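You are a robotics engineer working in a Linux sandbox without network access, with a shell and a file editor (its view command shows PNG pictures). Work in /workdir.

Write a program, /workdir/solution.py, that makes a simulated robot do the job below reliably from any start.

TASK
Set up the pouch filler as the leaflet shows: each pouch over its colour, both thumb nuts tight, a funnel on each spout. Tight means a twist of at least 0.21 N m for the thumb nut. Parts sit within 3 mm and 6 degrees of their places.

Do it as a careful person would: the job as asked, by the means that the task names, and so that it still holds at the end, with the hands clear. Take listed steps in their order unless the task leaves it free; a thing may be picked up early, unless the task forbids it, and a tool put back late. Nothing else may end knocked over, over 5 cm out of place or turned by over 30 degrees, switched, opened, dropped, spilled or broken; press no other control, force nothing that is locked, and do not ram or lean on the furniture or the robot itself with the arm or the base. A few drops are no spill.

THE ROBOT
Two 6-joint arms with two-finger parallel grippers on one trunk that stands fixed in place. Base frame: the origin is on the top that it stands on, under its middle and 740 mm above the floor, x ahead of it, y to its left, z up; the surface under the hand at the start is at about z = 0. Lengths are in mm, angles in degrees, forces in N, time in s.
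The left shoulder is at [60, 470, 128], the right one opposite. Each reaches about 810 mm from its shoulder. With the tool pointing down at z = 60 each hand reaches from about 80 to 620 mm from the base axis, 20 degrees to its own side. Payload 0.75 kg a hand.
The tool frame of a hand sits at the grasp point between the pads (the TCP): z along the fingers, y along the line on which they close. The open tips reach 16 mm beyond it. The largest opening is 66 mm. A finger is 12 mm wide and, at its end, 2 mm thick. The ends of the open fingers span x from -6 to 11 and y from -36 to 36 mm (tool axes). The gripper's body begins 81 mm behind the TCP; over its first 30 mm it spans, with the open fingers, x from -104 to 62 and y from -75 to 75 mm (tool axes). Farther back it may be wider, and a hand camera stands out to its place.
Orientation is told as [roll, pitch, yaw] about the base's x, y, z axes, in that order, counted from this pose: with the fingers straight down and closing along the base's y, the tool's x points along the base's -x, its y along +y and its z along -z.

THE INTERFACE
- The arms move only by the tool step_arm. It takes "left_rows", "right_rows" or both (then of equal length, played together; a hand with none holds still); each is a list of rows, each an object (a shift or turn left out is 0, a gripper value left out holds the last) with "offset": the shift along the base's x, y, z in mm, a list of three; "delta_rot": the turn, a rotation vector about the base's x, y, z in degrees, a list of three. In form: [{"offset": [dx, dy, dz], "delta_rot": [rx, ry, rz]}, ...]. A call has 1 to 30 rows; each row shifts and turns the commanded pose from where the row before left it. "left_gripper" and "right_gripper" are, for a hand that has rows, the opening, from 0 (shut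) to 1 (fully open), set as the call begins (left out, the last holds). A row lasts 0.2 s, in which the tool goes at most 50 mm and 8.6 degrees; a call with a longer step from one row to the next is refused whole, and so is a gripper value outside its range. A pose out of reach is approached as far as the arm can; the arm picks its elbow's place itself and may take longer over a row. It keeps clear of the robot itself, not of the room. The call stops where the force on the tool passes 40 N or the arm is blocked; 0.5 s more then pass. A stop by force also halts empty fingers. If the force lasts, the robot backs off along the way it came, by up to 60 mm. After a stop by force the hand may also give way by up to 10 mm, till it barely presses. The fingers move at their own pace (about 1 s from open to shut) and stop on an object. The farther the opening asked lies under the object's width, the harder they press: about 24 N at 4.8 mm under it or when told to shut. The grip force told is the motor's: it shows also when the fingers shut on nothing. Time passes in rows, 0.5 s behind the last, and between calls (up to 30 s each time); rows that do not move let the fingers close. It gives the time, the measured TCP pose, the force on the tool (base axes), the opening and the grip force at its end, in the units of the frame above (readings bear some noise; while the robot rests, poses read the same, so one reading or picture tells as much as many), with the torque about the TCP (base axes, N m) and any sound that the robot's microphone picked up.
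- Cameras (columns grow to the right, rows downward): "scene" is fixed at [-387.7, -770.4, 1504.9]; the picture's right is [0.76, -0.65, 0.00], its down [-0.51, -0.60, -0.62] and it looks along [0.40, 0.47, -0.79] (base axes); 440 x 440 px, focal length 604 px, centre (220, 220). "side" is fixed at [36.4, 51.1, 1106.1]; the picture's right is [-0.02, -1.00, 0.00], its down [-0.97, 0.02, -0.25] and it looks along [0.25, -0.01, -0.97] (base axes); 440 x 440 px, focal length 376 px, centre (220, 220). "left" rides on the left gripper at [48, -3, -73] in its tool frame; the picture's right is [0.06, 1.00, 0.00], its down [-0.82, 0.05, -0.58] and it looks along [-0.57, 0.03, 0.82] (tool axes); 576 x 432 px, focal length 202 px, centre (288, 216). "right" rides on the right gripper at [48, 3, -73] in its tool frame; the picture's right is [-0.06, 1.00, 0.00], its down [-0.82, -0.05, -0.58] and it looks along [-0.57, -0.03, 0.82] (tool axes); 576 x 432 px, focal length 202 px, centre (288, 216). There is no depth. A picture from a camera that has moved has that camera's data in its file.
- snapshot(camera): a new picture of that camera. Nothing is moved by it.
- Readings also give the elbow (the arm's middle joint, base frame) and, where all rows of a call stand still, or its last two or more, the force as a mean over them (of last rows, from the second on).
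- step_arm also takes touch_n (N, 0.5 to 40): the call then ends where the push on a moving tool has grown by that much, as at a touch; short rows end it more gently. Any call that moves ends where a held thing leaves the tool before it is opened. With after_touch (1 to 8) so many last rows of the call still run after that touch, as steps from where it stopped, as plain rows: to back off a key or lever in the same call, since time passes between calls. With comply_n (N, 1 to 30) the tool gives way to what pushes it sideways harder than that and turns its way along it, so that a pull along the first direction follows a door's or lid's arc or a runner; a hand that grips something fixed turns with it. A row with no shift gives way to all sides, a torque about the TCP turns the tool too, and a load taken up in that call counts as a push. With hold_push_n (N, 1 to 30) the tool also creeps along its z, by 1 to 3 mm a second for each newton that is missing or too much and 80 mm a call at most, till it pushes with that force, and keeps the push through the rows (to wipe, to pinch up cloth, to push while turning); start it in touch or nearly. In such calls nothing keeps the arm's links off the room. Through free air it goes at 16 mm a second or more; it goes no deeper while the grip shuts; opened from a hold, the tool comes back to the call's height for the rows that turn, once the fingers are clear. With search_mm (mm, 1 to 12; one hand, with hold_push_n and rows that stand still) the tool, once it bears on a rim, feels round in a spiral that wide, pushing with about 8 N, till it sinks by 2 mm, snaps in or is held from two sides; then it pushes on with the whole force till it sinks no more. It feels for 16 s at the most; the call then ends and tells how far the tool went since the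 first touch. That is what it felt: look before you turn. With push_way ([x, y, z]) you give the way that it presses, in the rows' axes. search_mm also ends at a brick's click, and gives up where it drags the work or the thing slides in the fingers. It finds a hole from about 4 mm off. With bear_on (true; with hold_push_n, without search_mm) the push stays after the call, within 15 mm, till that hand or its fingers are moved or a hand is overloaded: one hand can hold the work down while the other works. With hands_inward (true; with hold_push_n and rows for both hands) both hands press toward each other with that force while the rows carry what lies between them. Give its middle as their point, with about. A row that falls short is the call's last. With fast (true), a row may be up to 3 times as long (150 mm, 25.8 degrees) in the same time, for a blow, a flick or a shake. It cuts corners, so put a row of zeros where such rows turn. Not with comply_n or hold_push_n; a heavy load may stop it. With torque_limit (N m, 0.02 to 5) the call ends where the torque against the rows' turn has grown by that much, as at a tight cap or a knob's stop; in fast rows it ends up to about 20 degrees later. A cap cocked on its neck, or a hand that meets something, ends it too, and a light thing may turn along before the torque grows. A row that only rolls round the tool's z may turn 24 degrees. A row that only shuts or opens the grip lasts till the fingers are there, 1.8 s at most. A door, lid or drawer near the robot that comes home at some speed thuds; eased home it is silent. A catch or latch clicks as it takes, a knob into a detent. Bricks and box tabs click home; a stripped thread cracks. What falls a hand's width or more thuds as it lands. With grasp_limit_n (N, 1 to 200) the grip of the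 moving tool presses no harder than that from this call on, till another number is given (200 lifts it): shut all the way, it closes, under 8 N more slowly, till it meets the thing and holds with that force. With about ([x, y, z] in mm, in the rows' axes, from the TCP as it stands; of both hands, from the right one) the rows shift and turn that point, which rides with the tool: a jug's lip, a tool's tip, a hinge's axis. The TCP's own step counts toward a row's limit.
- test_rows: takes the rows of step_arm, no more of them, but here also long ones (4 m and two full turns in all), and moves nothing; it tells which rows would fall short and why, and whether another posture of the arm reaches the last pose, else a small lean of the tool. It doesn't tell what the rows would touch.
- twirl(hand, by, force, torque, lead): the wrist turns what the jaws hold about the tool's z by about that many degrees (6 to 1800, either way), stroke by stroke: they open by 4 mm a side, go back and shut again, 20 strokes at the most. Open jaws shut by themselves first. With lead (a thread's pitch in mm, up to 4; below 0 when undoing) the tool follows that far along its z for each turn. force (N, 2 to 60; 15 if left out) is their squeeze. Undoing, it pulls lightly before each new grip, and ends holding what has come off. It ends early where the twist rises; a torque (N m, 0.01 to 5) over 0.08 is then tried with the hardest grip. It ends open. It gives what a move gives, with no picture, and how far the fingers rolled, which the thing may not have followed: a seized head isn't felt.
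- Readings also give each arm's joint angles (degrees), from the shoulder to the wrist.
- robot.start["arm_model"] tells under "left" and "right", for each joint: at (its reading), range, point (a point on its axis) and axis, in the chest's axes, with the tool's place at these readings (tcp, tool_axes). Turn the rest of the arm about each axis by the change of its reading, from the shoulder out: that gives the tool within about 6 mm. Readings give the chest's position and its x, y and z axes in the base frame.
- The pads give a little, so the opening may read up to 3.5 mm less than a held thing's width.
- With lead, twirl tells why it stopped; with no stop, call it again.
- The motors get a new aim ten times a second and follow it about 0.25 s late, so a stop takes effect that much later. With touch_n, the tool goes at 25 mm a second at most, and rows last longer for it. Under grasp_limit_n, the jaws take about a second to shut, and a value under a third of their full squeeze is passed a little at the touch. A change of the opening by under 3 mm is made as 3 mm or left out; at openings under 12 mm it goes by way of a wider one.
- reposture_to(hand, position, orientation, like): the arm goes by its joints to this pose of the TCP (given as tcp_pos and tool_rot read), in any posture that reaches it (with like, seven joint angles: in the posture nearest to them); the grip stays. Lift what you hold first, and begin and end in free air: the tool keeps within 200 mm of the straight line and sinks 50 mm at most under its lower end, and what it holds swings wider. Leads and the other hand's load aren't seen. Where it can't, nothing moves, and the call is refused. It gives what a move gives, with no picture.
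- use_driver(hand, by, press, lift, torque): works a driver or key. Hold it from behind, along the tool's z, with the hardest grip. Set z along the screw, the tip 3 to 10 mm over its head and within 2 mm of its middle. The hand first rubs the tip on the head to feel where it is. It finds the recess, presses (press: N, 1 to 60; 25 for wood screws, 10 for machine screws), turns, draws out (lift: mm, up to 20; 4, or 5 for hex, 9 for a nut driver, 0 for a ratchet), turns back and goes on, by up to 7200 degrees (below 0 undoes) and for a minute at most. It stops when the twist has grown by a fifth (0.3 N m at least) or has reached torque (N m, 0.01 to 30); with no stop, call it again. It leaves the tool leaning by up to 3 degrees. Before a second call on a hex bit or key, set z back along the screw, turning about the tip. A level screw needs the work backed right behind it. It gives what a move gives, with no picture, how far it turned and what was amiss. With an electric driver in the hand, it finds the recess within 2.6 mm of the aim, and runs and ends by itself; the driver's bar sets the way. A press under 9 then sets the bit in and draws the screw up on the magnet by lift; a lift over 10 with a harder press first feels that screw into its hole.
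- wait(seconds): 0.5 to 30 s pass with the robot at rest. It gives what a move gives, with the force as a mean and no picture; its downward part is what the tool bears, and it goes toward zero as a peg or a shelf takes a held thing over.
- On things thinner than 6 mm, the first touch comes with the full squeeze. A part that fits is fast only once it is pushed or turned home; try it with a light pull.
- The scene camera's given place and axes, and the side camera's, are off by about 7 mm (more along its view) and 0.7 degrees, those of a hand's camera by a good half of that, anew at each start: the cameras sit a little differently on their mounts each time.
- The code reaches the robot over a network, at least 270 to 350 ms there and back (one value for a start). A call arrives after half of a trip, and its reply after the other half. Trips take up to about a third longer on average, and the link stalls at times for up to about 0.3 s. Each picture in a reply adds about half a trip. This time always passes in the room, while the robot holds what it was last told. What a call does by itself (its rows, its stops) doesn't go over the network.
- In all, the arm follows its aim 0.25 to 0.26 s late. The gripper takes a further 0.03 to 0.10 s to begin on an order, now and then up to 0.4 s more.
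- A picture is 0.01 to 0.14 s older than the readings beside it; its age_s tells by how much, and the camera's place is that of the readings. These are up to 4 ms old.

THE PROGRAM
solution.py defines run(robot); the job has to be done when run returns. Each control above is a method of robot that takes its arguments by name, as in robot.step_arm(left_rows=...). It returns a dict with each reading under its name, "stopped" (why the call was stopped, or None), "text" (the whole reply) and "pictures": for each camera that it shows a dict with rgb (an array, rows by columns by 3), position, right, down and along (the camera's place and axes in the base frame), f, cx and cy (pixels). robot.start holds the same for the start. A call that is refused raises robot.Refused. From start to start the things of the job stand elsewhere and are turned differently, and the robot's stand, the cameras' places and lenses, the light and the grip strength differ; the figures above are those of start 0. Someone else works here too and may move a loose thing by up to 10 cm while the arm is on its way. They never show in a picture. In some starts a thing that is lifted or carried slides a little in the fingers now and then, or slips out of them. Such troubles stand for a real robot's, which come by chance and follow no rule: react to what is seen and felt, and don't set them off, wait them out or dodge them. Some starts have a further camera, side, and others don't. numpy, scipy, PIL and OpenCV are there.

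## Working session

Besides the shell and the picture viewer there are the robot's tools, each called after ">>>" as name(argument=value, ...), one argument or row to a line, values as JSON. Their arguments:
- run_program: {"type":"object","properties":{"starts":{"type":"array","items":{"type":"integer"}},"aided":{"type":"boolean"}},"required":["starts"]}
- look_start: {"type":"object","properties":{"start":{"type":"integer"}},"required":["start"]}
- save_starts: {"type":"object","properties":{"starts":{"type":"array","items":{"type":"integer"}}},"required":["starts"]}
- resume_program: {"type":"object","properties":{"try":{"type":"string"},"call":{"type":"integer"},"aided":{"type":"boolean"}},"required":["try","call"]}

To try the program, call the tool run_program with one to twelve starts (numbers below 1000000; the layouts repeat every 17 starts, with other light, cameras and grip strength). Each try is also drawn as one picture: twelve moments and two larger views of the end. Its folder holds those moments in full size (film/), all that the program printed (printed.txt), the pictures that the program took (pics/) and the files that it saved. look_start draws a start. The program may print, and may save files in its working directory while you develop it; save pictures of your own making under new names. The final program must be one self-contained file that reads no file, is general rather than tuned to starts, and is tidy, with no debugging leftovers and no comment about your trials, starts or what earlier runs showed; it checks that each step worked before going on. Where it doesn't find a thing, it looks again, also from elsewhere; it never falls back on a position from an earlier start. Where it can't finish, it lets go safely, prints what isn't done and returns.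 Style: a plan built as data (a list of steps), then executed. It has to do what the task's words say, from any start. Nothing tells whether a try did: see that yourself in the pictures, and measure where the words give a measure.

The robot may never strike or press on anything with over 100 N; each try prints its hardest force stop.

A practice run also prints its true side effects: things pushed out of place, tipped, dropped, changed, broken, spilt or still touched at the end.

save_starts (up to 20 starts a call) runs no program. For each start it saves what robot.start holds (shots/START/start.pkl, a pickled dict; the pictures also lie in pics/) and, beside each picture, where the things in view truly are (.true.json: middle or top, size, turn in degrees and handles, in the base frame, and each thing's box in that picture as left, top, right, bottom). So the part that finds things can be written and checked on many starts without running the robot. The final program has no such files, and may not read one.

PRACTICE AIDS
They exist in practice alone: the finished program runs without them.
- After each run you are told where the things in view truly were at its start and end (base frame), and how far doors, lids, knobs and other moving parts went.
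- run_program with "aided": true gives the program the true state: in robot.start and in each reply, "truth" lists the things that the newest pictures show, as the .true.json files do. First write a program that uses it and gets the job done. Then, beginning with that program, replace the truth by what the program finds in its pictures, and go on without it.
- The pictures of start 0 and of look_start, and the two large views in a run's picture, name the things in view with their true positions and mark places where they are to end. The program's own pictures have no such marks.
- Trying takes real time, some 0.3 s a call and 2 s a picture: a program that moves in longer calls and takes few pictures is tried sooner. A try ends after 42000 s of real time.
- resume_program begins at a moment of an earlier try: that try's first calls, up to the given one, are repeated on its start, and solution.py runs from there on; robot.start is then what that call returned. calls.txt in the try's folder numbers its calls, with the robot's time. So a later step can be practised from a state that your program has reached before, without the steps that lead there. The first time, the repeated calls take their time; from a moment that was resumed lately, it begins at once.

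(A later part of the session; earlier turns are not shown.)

>>> run_program(
  starts=[52,55,56,57,58,59,60,61,62,63,64],
  aided=true,
)

```text
start 52: the program ran to its end; ended at 3156 s after 1587 calls; force stops 0; side effects: none; picture: runs/023_start52/film.png
truly, at the start (base frame, mm): filling stand middle [357.0, -5.0, 71.0], turned -90.0 degrees; pouch rack middle [297.0, 315.0, 20.0], turned -92.0 degrees; blue bridge middle [206.0, -5.0, 5.0], turned -79.0 degrees; empty kale pouch middle [259.0, -309.0, 60.0], turned -158.0 degrees; small funnel middle [445.0, 446.0, 28.0], turned 30.0 degrees; empty kale pouch middle [470.0, -381.0, 60.0], turned 15.0 degrees; small funnel middle [482.0, 288.0, 33.0], turned -93.0 degrees; empty carrot pouch middle [365.0, -354.0, 60.0], turned 109.0 degrees; small funnel middle [167.0, 258.0, 28.0], turned -150.0 degrees; empty carrot pouch middle [469.0, -184.0, 60.0], turned 93.0 degrees; small funnel middle [607.0, 242.0, 28.0], turned 135.0 degrees; thumb nut middle [467.0, -68.0, 10.0], turned 38.0 degrees; thumb nut middle [482.0, 69.0, 10.0], turned -58.0 degrees; funnel holder middle [438.0, 248.0, 7.0], turned -93.0 degrees; leaflet middle [634.0, -31.0, 133.0], turned -88.0 degrees; auger middle [288.0, -460.0, 49.0], turned -90.0 degrees
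truly, at the end (base frame, mm): filling stand middle [357.0, -5.0, 71.0], turned -90.0 degrees; pouch rack middle [358.0, -4.0, 28.0], turned -90.0 degrees; blue bridge middle [357.0, -6.0, 124.0], turned -90.0 degrees; empty kale pouch middle [358.0, 24.0, 72.0], turned 177.0 degrees; small funnel middle [357.0, -34.0, 148.0], turned -61.0 degrees; empty kale pouch middle [357.0, 80.0, 72.0], turned -179.0 degrees; small funnel middle [357.0, -91.0, 148.0], turned 134.0 degrees; empty carrot pouch middle [358.0, -90.0, 72.0], turned -179.0 degrees; small funnel middle [357.0, 80.0, 148.0], turned 69.0 degrees; empty carrot pouch middle [358.0, -34.0, 72.0], turned -178.0 degrees; small funnel middle [357.0, 24.0, 148.0], turned 116.0 degrees; thumb nut middle [358.0, 145.0, 139.0], turned 66.0 degrees; thumb nut middle [358.0, -155.0, 139.0], turned 17.0 degrees; auger middle [288.0, -460.0, 49.0], turned -90.0 degrees; pusher middle [398.0, -455.0, 39.0], turned -90.0 degrees; beaker middle [488.0, -465.0, 50.0], turned -90.0 degrees
138: rack at +0: stopped in row 6 (left hand): the held thing left the tool
356: kale at +28: INJECTED drop of kale at [364.  29.  81.]
491: kale at +28: INJECTED drop of kale at [365.  26.  59.]
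711: nut at +150: INJECTED drop of nut at [399. 184. 170.]
870: VERDICT nudge nut [-47. -27.   0.] [([283.0, 252.0, 14.0], 90)] [([244.0, 230.0, 14.0], 90)]
1299: funnel at +28: stopped in row 6 (left hand): the held thing left the tool
1467: VERDICT nudge funnel [86. 49.  0.] [([150.0, 263.0, 21.0], 72)] [([215.0, 315.0, 20.0], 72)]
1587: VERDICT r1.4 b1.0 p1.1y-3 f0.5 p0.5 f0.5 p1.1 f0.5 p1.1y2 f0.5 n1.0 n1.0 cpu 257

start 55: the program ran to its end; ended at 3072 s after 1509 calls; force stops 0; side effects: none; picture: runs/023_start55/film.png
truly, at the start (base frame, mm): filling stand middle [357.0, -5.0, 71.0], turned -90.0 degrees; pouch rack middle [133.0, 301.0, 20.0], turned -159.0 degrees; blue bridge middle [240.0, -5.0, 5.0], turned -90.0 degrees; empty kale pouch middle [187.0, -330.0, 60.0], turned -78.0 degrees; small funnel middle [482.0, 198.0, 28.0], turned 79.0 degrees; empty kale pouch middle [346.0, -321.0, 60.0], turned -21.0 degrees; small funnel middle [329.0, 235.0, 28.0], turned -176.0 degrees; empty carrot pouch middle [126.0, -40.0, 60.0], turned -150.0 degrees; small funnel middle [412.0, 278.0, 33.0], turned -90.0 degrees; empty carrot pouch middle [485.0, -140.0, 60.0], turned 5.0 degrees; small funnel middle [592.0, 274.0, 28.0], turned 163.0 degrees; thumb nut middle [443.0, -305.0, 10.0], turned 118.0 degrees; thumb nut middle [439.0, -218.0, 10.0], turned 60.0 degrees; leaflet middle [642.0, -5.0, 133.0], turned -90.0 degrees; auger middle [288.0, -460.0, 49.0], turned -90.0 degrees; funnel holder middle [454.0, 321.0, 7.0], turned -90.0 degrees
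truly, at the end (base frame, mm): filling stand middle [357.0, -5.0, 71.0], turned -90.0 degrees; pouch rack middle [358.0, -5.0, 28.0], turned -90.0 degrees; blue bridge middle [359.0, -5.0, 124.0], turned -90.0 degrees; empty kale pouch middle [358.0, 81.0, 72.0], turned -179.0 degrees; small funnel middle [358.0, 24.0, 148.0], turned 111.0 degrees; empty kale pouch middle [358.0, 23.0, 72.0], turned -2.0 degrees; small funnel middle [358.0, 81.0, 148.0], turned -149.0 degrees; empty carrot pouch middle [359.0, -91.0, 72.0], turned 1.0 degrees; small funnel middle [359.0, -33.0, 148.0], turned -58.0 degrees; empty carrot pouch middle [358.0, -33.0, 72.0], turned 1.0 degrees; small funnel middle [359.0, -91.0, 148.0], turned 149.0 degrees; thumb nut middle [358.0, -155.0, 139.0], turned 155.0 degrees; thumb nut middle [358.0, 145.0, 139.0], turned -153.0 degrees; auger middle [288.0, -460.0, 49.0], turned -90.0 degrees; pusher middle [398.0, -455.0, 39.0], turned -90.0 degrees; beaker middle [488.0, -465.0, 50.0], turned -90.0 degrees
77: rack at +0: stopped in row 12 (left hand): the held thing left the tool
239: rack at +0: INJECTED drop of rack at [178.  87.  99.]
409: kale at +86: INJECTED drop of kale at [ 165. -101.  135.]
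577: VERDICT nudge kale [  0. -54.  15.] [([256.0, 50.0, 17.0], 97)] [([256.0, 38.0, 16.0], 100)]
640: kale at +28: INJECTED drop of kale at [260. -19.  83.]
929: VERDICT nudge carrot [-49. -86.   0.] [([125.0, -118.0, 15.0], 99)] [([77.0, -178.0, 15.0], 99)]
1509: VERDICT r1.0 b2.0t180 p1.1 f1.1 p1.1y-2 f1.1 p2.1 f2.1 p1.1 f2.1 n1.0 n1.0 cpu 275

start 56: the program ran to its end; ended at 2565 s after 1310 calls; force stops 0; side effects: none; picture: runs/023_start56/film.png
truly, at the start (base frame, mm): filling stand middle [351.0, 10.0, 71.0], turned -91.0 degrees; pouch rack middle [282.0, 389.0, 20.0], turned -89.0 degrees; blue bridge middle [218.0, -38.0, 5.0], turned -92.0 degrees; empty kale pouch middle [398.0, -283.0, 60.0], turned -127.0 degrees; small funnel middle [615.0, 355.0, 28.0], turned 132.0 degrees; empty kale pouch middle [271.0, -354.0, 60.0], turned -42.0 degrees; small funnel middle [622.0, 256.0, 28.0], turned -19.0 degrees; empty carrot pouch middle [488.0, -173.0, 60.0], turned -67.0 degrees; small funnel middle [82.0, 117.0, 28.0], turned -114.0 degrees; empty carrot pouch middle [499.0, -314.0, 60.0], turned 85.0 degrees; small funnel middle [466.0, 388.0, 28.0], turned 84.0 degrees; thumb nut middle [506.0, 136.0, 10.0], turned -144.0 degrees; thumb nut middle [480.0, -15.0, 10.0], turned -117.0 degrees; pusher middle [398.0, -455.0, 39.0], turned -90.0 degrees; auger middle [288.0, -460.0, 49.0], turned -90.0 degrees; funnel holder middle [445.0, 302.0, 7.0], turned -88.0 degrees
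truly, at the end (base frame, mm): filling stand middle [350.0, 10.0, 71.0], turned -91.0 degrees; pouch rack middle [350.0, 11.0, 28.0], turned -91.0 degrees; blue bridge middle [351.0, 11.0, 124.0], turned -91.0 degrees; empty kale pouch middle [353.0, 95.0, 72.0], turned -1.0 degrees; small funnel middle [351.0, -18.0, 148.0], turned 123.0 degrees; empty kale pouch middle [351.0, 40.0, 72.0], turned 178.0 degrees; small funnel middle [352.0, 95.0, 148.0], turned -19.0 degrees; empty carrot pouch middle [350.0, -75.0, 72.0], turned -2.0 degrees; small funnel middle [350.0, -75.0, 148.0], turned -15.0 degrees; empty carrot pouch middle [351.0, -19.0, 72.0], turned 1.0 degrees; small funnel middle [351.0, 39.0, 148.0], turned 63.0 degrees; thumb nut middle [353.0, 160.0, 139.0], turned 110.0 degrees; thumb nut middle [348.0, -140.0, 139.0], turned -103.0 degrees; pusher middle [398.0, -455.0, 39.0], turned -90.0 degrees; auger middle [288.0, -460.0, 49.0], turned -90.0 degrees; beaker middle [488.0, -465.0, 50.0], turned -90.0 degrees
137: rack at +0: stopped in row 5 (left hand): the held thing left the tool
221: rack at +0: INJECTED drop of rack at [312. 406.  49.]
308: rack at +0: INJECTED drop of rack at [376. 340. 179.]
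477: kale at +28: INJECTED drop of kale at [ 212. -127.   76.]
1310: VERDICT r1.0 b1.4 p1.6 f1.6 p1.6 f0.7 p1.6 f1.6 p1.6y2 f0.7 n0.4 n0.6 cpu 197

start 57: the program ran to its end; ended at 2688 s after 1394 calls; force stops 0; side effects: none; picture: runs/023_start57/film.png
truly, at the start (base frame, mm): filling stand middle [359.0, 12.0, 71.0], turned -93.0 degrees; pouch rack middle [309.0, 373.0, 20.0], turned -90.0 degrees; blue bridge middle [235.0, 46.0, 5.0], turned -92.0 degrees; empty kale pouch middle [188.0, -231.0, 60.0], turned 58.0 degrees; small funnel middle [80.0, 214.0, 28.0], turned 125.0 degrees; empty kale pouch middle [460.0, -364.0, 60.0], turned 61.0 degrees; small funnel middle [418.0, 489.0, 28.0], turned -136.0 degrees; empty carrot pouch middle [422.0, -251.0, 60.0], turned 89.0 degrees; small funnel middle [531.0, 444.0, 28.0], turned -174.0 degrees; empty carrot pouch middle [313.0, -229.0, 60.0], turned -140.0 degrees; small funnel middle [602.0, 255.0, 28.0], turned -41.0 degrees; thumb nut middle [468.0, 169.0, 10.0], turned -174.0 degrees; thumb nut middle [471.0, -159.0, 10.0], turned -177.0 degrees; pusher middle [398.0, -455.0, 39.0], turned -90.0 degrees; auger middle [288.0, -460.0, 49.0], turned -90.0 degrees; funnel holder middle [448.0, 295.0, 7.0], turned -90.0 degrees
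truly, at the end (base frame, mm): filling stand middle [359.0, 11.0, 71.0], turned -93.0 degrees; pouch rack middle [360.0, 11.0, 28.0], turned 87.0 degrees; blue bridge middle [360.0, 11.0, 124.0], turned -93.0 degrees; empty kale pouch middle [364.0, 98.0, 72.0], turned -3.0 degrees; small funnel middle [356.0, -75.0, 148.0], turned -116.0 degrees; empty kale pouch middle [361.0, 39.0, 72.0], turned -5.0 degrees; small funnel middle [362.0, 39.0, 148.0], turned 33.0 degrees; empty carrot pouch middle [355.0, -74.0, 72.0], turned -3.0 degrees; small funnel middle [359.0, -18.0, 148.0], turned 77.0 degrees; empty carrot pouch middle [358.0, -18.0, 72.0], turned -180.0 degrees; small funnel middle [365.0, 96.0, 148.0], turned -66.0 degrees; thumb nut middle [367.0, 161.0, 139.0], turned 16.0 degrees; thumb nut middle [352.0, -138.0, 139.0], turned 62.0 degrees; auger middle [288.0, -460.0, 49.0], turned -90.0 degrees; pusher middle [398.0, -455.0, 39.0], turned -90.0 degrees; beaker middle [488.0, -465.0, 50.0], turned -90.0 degrees
105: rack at +0: INJECTED drop of rack at [313. 364.  55.]
279: kale at +28: INJECTED drop of kale at [ 477. -210.   80.]
436: VERDICT nudge kale [  0. -45.  -9.] [([481.0, -277.0, 15.0], 99)] [([493.0, -309.0, 15.0], 98)]
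487: kale at +28: stopped in row 6 (right hand): the held thing left the tool
577: kale at +28: INJECTED drop of kale at [ 209. -274.   91.]
704: kale at +28: the kale did not go into its seat
1394: VERDICT r1.0 b1.0 p1.7 f1.6 p0.7y-2 f1.6 p0.6 f1.6 p0.7y3 f1.6 n0.3 n1.2 cpu 245

start 58: the program ran to its end; ended at 2377 s after 1184 calls; force stops 0; side effects: none; picture: runs/023_start58/film.png
truly, at the start (base frame, mm): filling stand middle [357.0, -5.0, 71.0], turned -90.0 degrees; pouch rack middle [300.0, 328.0, 20.0], turned -95.0 degrees; blue bridge middle [200.0, 23.0, 5.0], turned -109.0 degrees; empty kale pouch middle [465.0, -243.0, 60.0], turned -59.0 degrees; small funnel middle [472.0, 161.0, 28.0], turned 12.0 degrees; empty kale pouch middle [311.0, -312.0, 60.0], turned -8.0 degrees; small funnel middle [582.0, 378.0, 28.0], turned -72.0 degrees; empty carrot pouch middle [334.0, -382.0, 60.0], turned 173.0 degrees; small funnel middle [107.0, 244.0, 28.0], turned 56.0 degrees; empty carrot pouch middle [139.0, -246.0, 60.0], turned 97.0 degrees; small funnel middle [454.0, 437.0, 28.0], turned -85.0 degrees; thumb nut middle [474.0, 73.0, 10.0], turned 165.0 degrees; thumb nut middle [432.0, -337.0, 10.0], turned -40.0 degrees; pusher middle [398.0, -455.0, 39.0], turned -90.0 degrees; funnel holder middle [448.0, 295.0, 7.0], turned -90.0 degrees; auger middle [288.0, -460.0, 49.0], turned -90.0 degrees
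truly, at the end (base frame, mm): filling stand middle [357.0, -5.0, 71.0], turned -90.0 degrees; pouch rack middle [358.0, -5.0, 28.0], turned -90.0 degrees; blue bridge middle [357.0, -6.0, 124.0], turned -90.0 degrees; empty kale pouch middle [359.0, 80.0, 72.0], turned 1.0 degrees; small funnel middle [472.0, 161.0, 28.0], turned 12.0 degrees; empty kale pouch middle [358.0, 23.0, 72.0], turned -179.0 degrees; small funnel middle [582.0, 378.0, 28.0], turned -72.0 degrees; empty carrot pouch middle [358.0, -91.0, 72.0], turned 4.0 degrees; small funnel middle [107.0, 244.0, 28.0], turned 56.0 degrees; empty carrot pouch middle [356.0, -35.0, 72.0], turned -179.0 degrees; small funnel middle [454.0, 437.0, 28.0], turned -85.0 degrees; thumb nut middle [358.0, 145.0, 139.0], turned 152.0 degrees; thumb nut middle [314.0, -424.0, 14.0], turned 53.0 degrees; pusher middle [398.0, -455.0, 39.0], turned -90.0 degrees; auger middle [288.0, -460.0, 49.0], turned -90.0 degrees; beaker middle [488.0, -465.0, 50.0], turned -90.0 degrees
72: rack at +0: INJECTED drop of nut at [476.  76.  55.]
170: rack at +0: INJECTED drop of nut at [185.  82.  47.]
349: rack at +0: INJECTED drop of rack at [359.  -3.  55.]
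816: nut at -150: the nut is not in its seat
903: nut at -150: no way to take the nut was found
958: nut at -150: no way to take the nut was found
1013: nut at -150: no way to take the nut was found
1068: nut at -150: no way to take the nut was found
1123: nut at -150: no way to take the nut was found
1184: Not done: seating the nut at -150
1184: VERDICT r1.0 b1.0 p2.1 f184.7 p1.1 f391.8 p1.1y4 f321.9 p1.8 f388.5 n1.0 n299.7t90 cpu 246

start 59: the program ran to its end; ended at 2536 s after 1267 calls; force stops 0; side effects: none; picture: runs/023_start59/film.png
truly, at the start (base frame, mm): filling stand middle [302.0, 16.0, 71.0], turned -89.0 degrees; pouch rack middle [236.0, 445.0, 20.0], turned -85.0 degrees; blue bridge middle [190.0, -5.0, 5.0], turned -90.0 degrees; empty kale pouch middle [305.0, -257.0, 60.0], turned -172.0 degrees; small funnel middle [544.0, 256.0, 28.0], turned 94.0 degrees; empty kale pouch middle [383.0, -363.0, 60.0], turned 92.0 degrees; small funnel middle [545.0, 340.0, 28.0], turned -95.0 degrees; empty carrot pouch middle [276.0, -349.0, 60.0], turned 12.0 degrees; small funnel middle [310.0, 262.0, 28.0], turned -89.0 degrees; empty carrot pouch middle [424.0, -197.0, 60.0], turned 124.0 degrees; small funnel middle [392.0, 497.0, 28.0], turned -42.0 degrees; thumb nut middle [119.0, -71.0, 10.0], turned 145.0 degrees; thumb nut middle [421.0, 151.0, 10.0], turned 46.0 degrees; funnel holder middle [398.0, 295.0, 7.0], turned -90.0 degrees; leaflet middle [585.0, -14.0, 133.0], turned -88.0 degrees; pusher middle [348.0, -455.0, 39.0], turned -90.0 degrees
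truly, at the end (base frame, mm): filling stand middle [302.0, 16.0, 71.0], turned -89.0 degrees; pouch rack middle [302.0, 16.0, 28.0], turned 90.0 degrees; blue bridge middle [301.0, 17.0, 124.0], turned -89.0 degrees; empty kale pouch middle [301.0, 102.0, 72.0], turned -178.0 degrees; small funnel middle [300.0, 45.0, 148.0], turned 95.0 degrees; empty kale pouch middle [301.0, 46.0, 72.0], turned -176.0 degrees; small funnel middle [301.0, -11.0, 148.0], turned 100.0 degrees; empty carrot pouch middle [302.0, -11.0, 72.0], turned -180.0 degrees; small funnel middle [300.0, 102.0, 148.0], turned -137.0 degrees; empty carrot pouch middle [302.0, -70.0, 72.0], turned 1.0 degrees; small funnel middle [302.0, -69.0, 148.0], turned -135.0 degrees; thumb nut middle [304.0, -133.0, 139.0], turned -55.0 degrees; thumb nut middle [301.0, 166.0, 139.0], turned -71.0 degrees; pusher middle [348.0, -455.0, 39.0], turned -90.0 degrees; auger middle [238.0, -460.0, 49.0], turned -90.0 degrees; beaker middle [438.0, -465.0, 50.0], turned -90.0 degrees
234: carrot at -28: INJECTED drop of carrot at [382. -67.  82.]
401: VERDICT nudge carrot [  0. -99.   0.] [([434.0, -129.0, 15.0], 99)] [([397.0, -206.0, 15.0], 99)]
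420: carrot at -28: INJECTED drop of carrot at [ 275. -352.   56.]
542: carrot at -86: stopped in row 5 (right hand): the held thing left the tool
774: nut at +150: INJECTED drop of nut at [426. 144.  56.]
1267: VERDICT r0.0 b1.4 p0.7 f1.6 p1.6y3 f2.1 p1.6 f0.7 p1.6 f1.6 n1.2 n1.6 cpu 247

start 60: the program ran to its end; ended at 3132 s after 1656 calls; force stops 1, the hardest at 40 N; side effects: none; picture: runs/023_start60/film.png
truly, at the start (base frame, mm): filling stand middle [357.0, 128.0, 71.0], turned -88.0 degrees; pouch rack middle [291.0, 465.0, 20.0], turned -88.0 degrees; blue bridge middle [205.0, 44.0, 5.0], turned -101.0 degrees; empty kale pouch middle [210.0, -212.0, 60.0], turned 10.0 degrees; small funnel middle [576.0, 389.0, 28.0], turned -97.0 degrees; empty kale pouch middle [469.0, -230.0, 60.0], turned -170.0 degrees; small funnel middle [555.0, 520.0, 28.0], turned 27.0 degrees; empty carrot pouch middle [335.0, -237.0, 60.0], turned -121.0 degrees; small funnel middle [108.0, 281.0, 28.0], turned -17.0 degrees; empty carrot pouch middle [454.0, -146.0, 60.0], turned 30.0 degrees; small funnel middle [410.0, 561.0, 28.0], turned -16.0 degrees; thumb nut middle [479.0, -7.0, 10.0], turned 152.0 degrees; thumb nut middle [566.0, -140.0, 10.0], turned -80.0 degrees; pusher middle [398.0, -355.0, 39.0], turned -90.0 degrees; auger middle [288.0, -360.0, 49.0], turned -90.0 degrees; beaker middle [488.0, -365.0, 50.0], turned -90.0 degrees
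truly, at the end (base frame, mm): filling stand middle [356.0, 128.0, 71.0], turned -88.0 degrees; pouch rack middle [358.0, 128.0, 28.0], turned -88.0 degrees; blue bridge middle [357.0, 129.0, 124.0], turned -88.0 degrees; empty kale pouch middle [356.0, 213.0, 72.0], turned -1.0 degrees; small funnel middle [576.0, 389.0, 28.0], turned -97.0 degrees; empty kale pouch middle [356.0, 158.0, 72.0], turned -178.0 degrees; small funnel middle [555.0, 520.0, 28.0], turned 27.0 degrees; empty carrot pouch middle [361.0, 41.0, 72.0], turned 2.0 degrees; small funnel middle [108.0, 281.0, 28.0], turned -17.0 degrees; empty carrot pouch middle [357.0, 100.0, 72.0], turned 3.0 degrees; small funnel middle [410.0, 561.0, 28.0], turned -16.0 degrees; thumb nut middle [353.0, 278.0, 139.0], turned 116.0 degrees; thumb nut middle [470.0, -153.0, 10.0], turned 50.0 degrees; auger middle [288.0, -360.0, 49.0], turned -90.0 degrees; pusher middle [398.0, -355.0, 39.0], turned -90.0 degrees; wiper cage middle [283.0, -475.0, 36.0], turned -90.0 degrees
62: rack at +0: the nut is no longer where it was seen
158: rack at +0: INJECTED drop of nut at [503. 171.   9.]
243: rack at +0: INJECTED drop of rack at [277. 455. 172.]
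416: kale at +86: INJECTED drop of kale at [350. 219.  51.]
942: nut at -150: the fingers did not get around the nut
1017: nut at -150: stopped in row 6 (right hand): the force on the tool passed its limit at 40 N (the readings are from after the stop)
1154: VERDICT nudge nut [54.  0.  0.] [([583.0, -143.0, 10.0], 0)] [([614.0, -164.0, 10.0], 0)]
1154: nut at -150: no way to take the nut was found
1209: nut at -150: no way to take the nut was found
1264: nut at -150: no way to take the nut was found
1402: VERDICT nudge nut [-90.   0.  -9.] [([614.0, -164.0, 10.0], 0)] [([530.0, -160.0, 10.0], 0)]
1656: Not done: seating the nut at -150
1656: VERDICT r2.0 b1.4 p3.0y-3 f308.1 p1.8 f386.2 p2.5 f281.1 p0.5 f372.1 n2.2 n213.7 cpu 240

start 61: the program ran to its end; ended at 2876 s after 1484 calls; force stops 0; side effects: none; picture: runs/023_start61/film.png
truly, at the start (base frame, mm): filling stand middle [345.0, 6.0, 71.0], turned -90.0 degrees; pouch rack middle [192.0, 301.0, 20.0], turned -6.0 degrees; blue bridge middle [240.0, -5.0, 5.0], turned -90.0 degrees; empty kale pouch middle [136.0, 5.0, 60.0], turned 172.0 degrees; small funnel middle [100.0, 78.0, 28.0], turned 14.0 degrees; empty kale pouch middle [404.0, -359.0, 60.0], turned -29.0 degrees; small funnel middle [558.0, 347.0, 28.0], turned -160.0 degrees; empty carrot pouch middle [213.0, -360.0, 60.0], turned -122.0 degrees; small funnel middle [381.0, 262.0, 33.0], turned -90.0 degrees; empty carrot pouch middle [264.0, -248.0, 60.0], turned -134.0 degrees; small funnel middle [333.0, 454.0, 28.0], turned -44.0 degrees; thumb nut middle [463.0, -164.0, 10.0], turned -43.0 degrees; thumb nut middle [465.0, -74.0, 10.0], turned -97.0 degrees; pusher middle [398.0, -455.0, 39.0], turned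 -90.0 degrees; beaker middle [488.0, -465.0, 50.0], turned -90.0 degrees; strainer middle [423.0, -575.0, 43.0], turned -90.0 degrees
truly, at the end (base frame, mm): filling stand middle [345.0, 6.0, 71.0], turned -90.0 degrees; pouch rack middle [346.0, 6.0, 28.0], turned -90.0 degrees; blue bridge middle [346.0, 6.0, 124.0], turned 90.0 degrees; empty kale pouch middle [347.0, 91.0, 72.0], turned 180.0 degrees; small funnel middle [346.0, -79.0, 148.0], turned -54.0 degrees; empty kale pouch middle [347.0, 35.0, 72.0], turned -178.0 degrees; small funnel middle [346.0, -22.0, 148.0], turned -134.0 degrees; empty carrot pouch middle [346.0, -78.0, 72.0], turned 178.0 degrees; small funnel middle [347.0, 91.0, 148.0], turned -155.0 degrees; empty carrot pouch middle [346.0, -22.0, 72.0], turned -179.0 degrees; small funnel middle [347.0, 35.0, 148.0], turned -21.0 degrees; thumb nut middle [346.0, 156.0, 139.0], turned -65.0 degrees; thumb nut middle [345.0, -144.0, 139.0], turned -60.0 degrees; auger middle [288.0, -460.0, 49.0], turned -90.0 degrees; pusher middle [398.0, -455.0, 39.0], turned -90.0 degrees; beaker middle [488.0, -465.0, 50.0], turned -90.0 degrees
75: rack at +0: INJECTED drop of bridge at [255.   0.  90.]
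190: rack at +0: the nut is no longer where it was seen
328: kale at +86: INJECTED drop of kale at [346.  92.  85.]
421: kale at +86: INJECTED drop of kale at [340.  89.  90.]
830: VERDICT nudge bridge [-39. -22.  -9.] [([248.0, 7.0, 5.0], 0)] [([226.0, -15.0, 5.0], 0)]
1243: funnel at +86: stopped in row 7 (left hand): the held thing left the tool
1406: VERDICT nudge funnel [99.  0.  0.] [([401.0, 198.0, 21.0], 72)] [([487.0, 212.0, 20.0], 72)]
1484: VERDICT r1.0 b1.0 p2.1 f1.1 p2.1y2 f1.1 p1.8y-2 f2.1 p1.1 f2.1 n1.0 n0.0 cpu 216

start 62: the program ran to its end; ended at 3353 s after 1520 calls; force stops 0; side effects: none; picture: runs/023_start62/film.png
truly, at the start (base frame, mm): filling stand middle [378.0, -10.0, 71.0], turned -86.0 degrees; pouch rack middle [203.0, 280.0, 20.0], turned -13.0 degrees; blue bridge middle [240.0, -12.0, 5.0], turned -91.0 degrees; empty kale pouch middle [128.0, -131.0, 60.0], turned 117.0 degrees; small funnel middle [326.0, 458.0, 28.0], turned 52.0 degrees; empty kale pouch middle [334.0, -260.0, 60.0], turned 8.0 degrees; small funnel middle [630.0, 289.0, 28.0], turned 50.0 degrees; empty carrot pouch middle [114.0, -345.0, 60.0], turned -179.0 degrees; small funnel middle [406.0, 253.0, 33.0], turned -90.0 degrees; empty carrot pouch middle [444.0, -294.0, 60.0], turned -156.0 degrees; small funnel middle [417.0, 430.0, 28.0], turned -121.0 degrees; thumb nut middle [495.0, 143.0, 10.0], turned -144.0 degrees; thumb nut middle [137.0, 74.0, 10.0], turned -57.0 degrees; funnel holder middle [448.0, 295.0, 7.0], turned -90.0 degrees; pusher middle [398.0, -455.0, 39.0], turned -90.0 degrees; auger middle [288.0, -460.0, 49.0], turned -90.0 degrees
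truly, at the end (base frame, mm): filling stand middle [378.0, -10.0, 71.0], turned -86.0 degrees; pouch rack middle [378.0, -10.0, 28.0], turned -86.0 degrees; blue bridge middle [240.0, -12.0, 5.0], turned -91.0 degrees; empty kale pouch middle [31.0, -221.0, 15.0], turned 139.0 degrees; small funnel middle [326.0, 458.0, 28.0], turned 52.0 degrees; empty kale pouch middle [334.0, -260.0, 60.0], turned 8.0 degrees; small funnel middle [630.0, 289.0, 28.0], turned 50.0 degrees; empty carrot pouch middle [114.0, -345.0, 60.0], turned -179.0 degrees; small funnel middle [406.0, 253.0, 33.0], turned -90.0 degrees; empty carrot pouch middle [444.0, -294.0, 60.0], turned -156.0 degrees; small funnel middle [417.0, 430.0, 28.0], turned -121.0 degrees; thumb nut middle [495.0, 143.0, 10.0], turned -144.0 degrees; thumb nut middle [137.0, 74.0, 10.0], turned -57.0 degrees; auger middle [288.0, -460.0, 49.0], turned -90.0 degrees; pusher middle [398.0, -455.0, 39.0], turned -90.0 degrees; beaker middle [488.0, -465.0, 50.0], turned -90.0 degrees
115: kale at +86: INJECTED drop of kale at [ 129. -126.   58.]
279: kale at +86: no free way was found for the left arm
351: kale at +86: no free way was found for the left arm
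422: kale at +86: no free way was found for the left arm
495: kale at +86: no free way was found for the left arm
568: kale at +86: no free way was found for the left arm
640: kale at +86: no free way was found for the left arm
713: kale at +86: no free way was found for the left arm
786: kale at +86: no free way was found for the left arm
859: kale at +86: no free way was found for the left arm
932: kale at +86: no free way was found for the left arm
1005: kale at +86: no free way was found for the left arm
1078: kale at +86: no free way was found for the left arm
1151: kale at +86: no free way was found for the left arm
1224: kale at +86: no free way was found for the left arm
1297: kale at +86: no free way was found for the left arm
1369: kale at +86: no free way was found for the left arm
1441: kale at +86: no free way was found for the left arm
1514: kale at +86: no free way was found for the left arm
1520: Not done: seating the kale at +86
1520: VERDICT r0.0 b182.2y-5 p379.0y-45t99 f403.7 p172.5y4 f355.8 p367.9y-3 f214.4 p207.9y20 f377.1 n181.4 n272.2 cpu 285

start 63: the program ran to its end; ended at 2015 s after 1039 calls; force stops 0; side effects: none; picture: runs/023_start63/film.png
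truly, at the start (base frame, mm): filling stand middle [357.0, -5.0, 71.0], turned -90.0 degrees; pouch rack middle [184.0, 280.0, 20.0], turned -10.0 degrees; blue bridge middle [192.0, -18.0, 5.0], turned -85.0 degrees; empty kale pouch middle [262.0, -359.0, 60.0], turned 47.0 degrees; small funnel middle [481.0, 397.0, 28.0], turned 35.0 degrees; empty kale pouch middle [403.0, -329.0, 60.0], turned 7.0 degrees; small funnel middle [647.0, 284.0, 28.0], turned 158.0 degrees; empty carrot pouch middle [257.0, -261.0, 60.0], turned 12.0 degrees; small funnel middle [397.0, 244.0, 33.0], turned -92.0 degrees; empty carrot pouch middle [453.0, -237.0, 60.0], turned -140.0 degrees; small funnel middle [562.0, 289.0, 28.0], turned -24.0 degrees; thumb nut middle [480.0, 145.0, 10.0], turned -162.0 degrees; thumb nut middle [481.0, 6.0, 10.0], turned 54.0 degrees; funnel holder middle [440.0, 285.0, 7.0], turned -92.0 degrees; pusher middle [398.0, -455.0, 39.0], turned -90.0 degrees; auger middle [288.0, -460.0, 49.0], turned -90.0 degrees
truly, at the end (base frame, mm): filling stand middle [357.0, -5.0, 71.0], turned -90.0 degrees; pouch rack middle [358.0, -6.0, 28.0], turned -90.0 degrees; blue bridge middle [358.0, -6.0, 124.0], turned -90.0 degrees; empty kale pouch middle [358.0, 80.0, 72.0], turned -180.0 degrees; small funnel middle [357.0, -91.0, 148.0], turned 105.0 degrees; empty kale pouch middle [358.0, 22.0, 72.0], turned -179.0 degrees; small funnel middle [359.0, 80.0, 148.0], turned 90.0 degrees; empty carrot pouch middle [357.0, -91.0, 72.0], turned 0.0 degrees; small funnel middle [358.0, -35.0, 148.0], turned -2.0 degrees; empty carrot pouch middle [358.0, -35.0, 72.0], turned -179.0 degrees; small funnel middle [359.0, 23.0, 148.0], turned -107.0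 degrees; thumb nut middle [358.0, 145.0, 139.0], turned 123.0 degrees; thumb nut middle [357.0, -155.0, 139.0], turned -116.0 degrees; auger middle [288.0, -460.0, 49.0], turned -90.0 degrees; pusher middle [398.0, -455.0, 39.0], turned -90.0 degrees; beaker middle [488.0, -465.0, 50.0], turned -90.0 degrees
103: rack at +0: INJECTED drop of rack at [187. 280.  55.]
680: funnel at -86: stopped in row 10 (left hand): the held thing left the tool
897: funnel at +86: INJECTED drop of funnel at [650. 292.  14.]
1039: VERDICT r1.4 b1.4 p1.1 f0.5 p1.8 f2.1 p0.5 f1.8 p1.8 f2.1 n1.0 n0.0 cpu 116

start 64: the program ran to its end; ended at 2924 s after 1443 calls; force stops 0; side effects: none; picture: runs/023_start64/film.png
truly, at the start (base frame, mm): filling stand middle [351.0, -16.0, 71.0], turned -92.0 degrees; pouch rack middle [193.0, 275.0, 20.0], turned 175.0 degrees; blue bridge middle [227.0, 26.0, 5.0], turned -94.0 degrees; empty kale pouch middle [476.0, -137.0, 60.0], turned 124.0 degrees; small funnel middle [410.0, 368.0, 33.0], turned -84.0 degrees; empty kale pouch middle [439.0, -308.0, 60.0], turned -7.0 degrees; small funnel middle [564.0, 441.0, 20.0], turned 132.0 degrees; empty carrot pouch middle [167.0, -246.0, 60.0], turned 40.0 degrees; small funnel middle [305.0, 393.0, 28.0], turned 19.0 degrees; empty carrot pouch middle [364.0, -228.0, 60.0], turned 2.0 degrees; small funnel middle [597.0, 265.0, 28.0], turned -77.0 degrees; thumb nut middle [502.0, 16.0, 10.0], turned -90.0 degrees; thumb nut middle [482.0, 82.0, 10.0], turned 74.0 degrees; funnel holder middle [457.0, 331.0, 7.0], turned -84.0 degrees; auger middle [288.0, -460.0, 49.0], turned -90.0 degrees; pusher middle [398.0, -455.0, 39.0], turned -90.0 degrees
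truly, at the end (base frame, mm): filling stand middle [351.0, -16.0, 71.0], turned -92.0 degrees; pouch rack middle [352.0, -16.0, 28.0], turned 88.0 degrees; blue bridge middle [352.0, -15.0, 124.0], turned -92.0 degrees; empty kale pouch middle [353.0, 13.0, 72.0], turned 177.0 degrees; small funnel middle [348.0, -101.0, 148.0], turned 133.0 degrees; empty kale pouch middle [356.0, 69.0, 72.0], turned -3.0 degrees; small funnel middle [355.0, 70.0, 148.0], turned -47.0 degrees; empty carrot pouch middle [351.0, -44.0, 72.0], turned 180.0 degrees; small funnel middle [351.0, -44.0, 148.0], turned 66.0 degrees; empty carrot pouch middle [349.0, -101.0, 72.0], turned -4.0 degrees; small funnel middle [353.0, 13.0, 148.0], turned -80.0 degrees; thumb nut middle [346.0, -166.0, 139.0], turned -140.0 degrees; thumb nut middle [357.0, 134.0, 139.0], turned 107.0 degrees; auger middle [288.0, -460.0, 49.0], turned -90.0 degrees; pusher middle [398.0, -455.0, 39.0], turned -90.0 degrees; beaker middle [488.0, -465.0, 50.0], turned -90.0 degrees
304: carrot at -28: INJECTED drop of carrot at [ 376. -228.   64.]
455: VERDICT nudge carrot [ 27. -47.   0.] [([474.0, -132.0, 15.0], 99)] [([495.0, -162.0, 15.0], 99)]
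471: carrot at -28: INJECTED drop of carrot at [ 169. -249.   20.]
608: carrot at -86: INJECTED drop of carrot at [ 502. -298.   58.]
723: carrot at -86: stopped in row 23 (right hand): the held thing left the tool
1243: VERDICT nudge funnel [-27.  47.   0.] [([564.0, 441.0, 20.0], 72)] [([543.0, 489.0, 20.0], 72)]
1443: VERDICT r1.0 b1.4 p1.1 f0.4 p2.1 f1.2 p1.1y2 f1.1 p1.1y-2 f1.1 n0.3 n0.8 cpu 328
```

```bash
cd /workdir/dev; wc -l src/*.py; ls /workdir/runs | tail -20; cat mk.sh; cat o.sh
```

```text
  151 src/a_geometry.py
  172 src/b_shapes.py
  258 src/c_vision.py
  194 src/d_finding.py
  265 src/e_planning.py
  176 src/f_motion.py
  265 src/g_bench.py
  188 src/h_skills.py
  260 src/i_run.py
 1929 total
021_start45
021_start46
021_start47
021_start48
021_start49
021_start50
021_start51
021_start53
021_start54
023_start52
023_start55
023_start56
023_start57
023_start58
023_start59
023_start60
023_start61
023_start62
023_start63
023_start64
#!/bin/bash
# mk.sh - : only sol.py ; mk.sh final ; mk.sh dbg [run cp] 
cd /workdir/dev
( cat src/*.py tracing.py; echo "RESUME=None"; echo "import pickle as _pk" ) > sol.py
case "$1" in
 final) cat src/*.py | grep -v '#D$' > ../solution.py;;
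 dbg) ( cat src/*.py tracing.py; if [ -n "$2" ]; then printf "RESUME='/workdir/runs/$2/cp%03d.pkl'\n" $3; else echo "RESUME=None"; fi; echo "FAULTS=${FAULTS:-None}"; cat harness.py ) > ../solution.py;;
esac
#!/bin/bash
# o.sh RUN from to : part of out.txt
awk -v a=$2 -v b=$3 '{n=0; if(match($0,/^ [0-9]+ /)) n=$1; if(match($0,/^cp [0-9]+/)) n=$2; if(n) c=n; if(c>=a && c<=b) print}' /workdir/runs/$1/out.txt | sed 's/  */ /g; s/\[ /[/g; s/ \]/]/g' | cut -c1-${4:-200}
```

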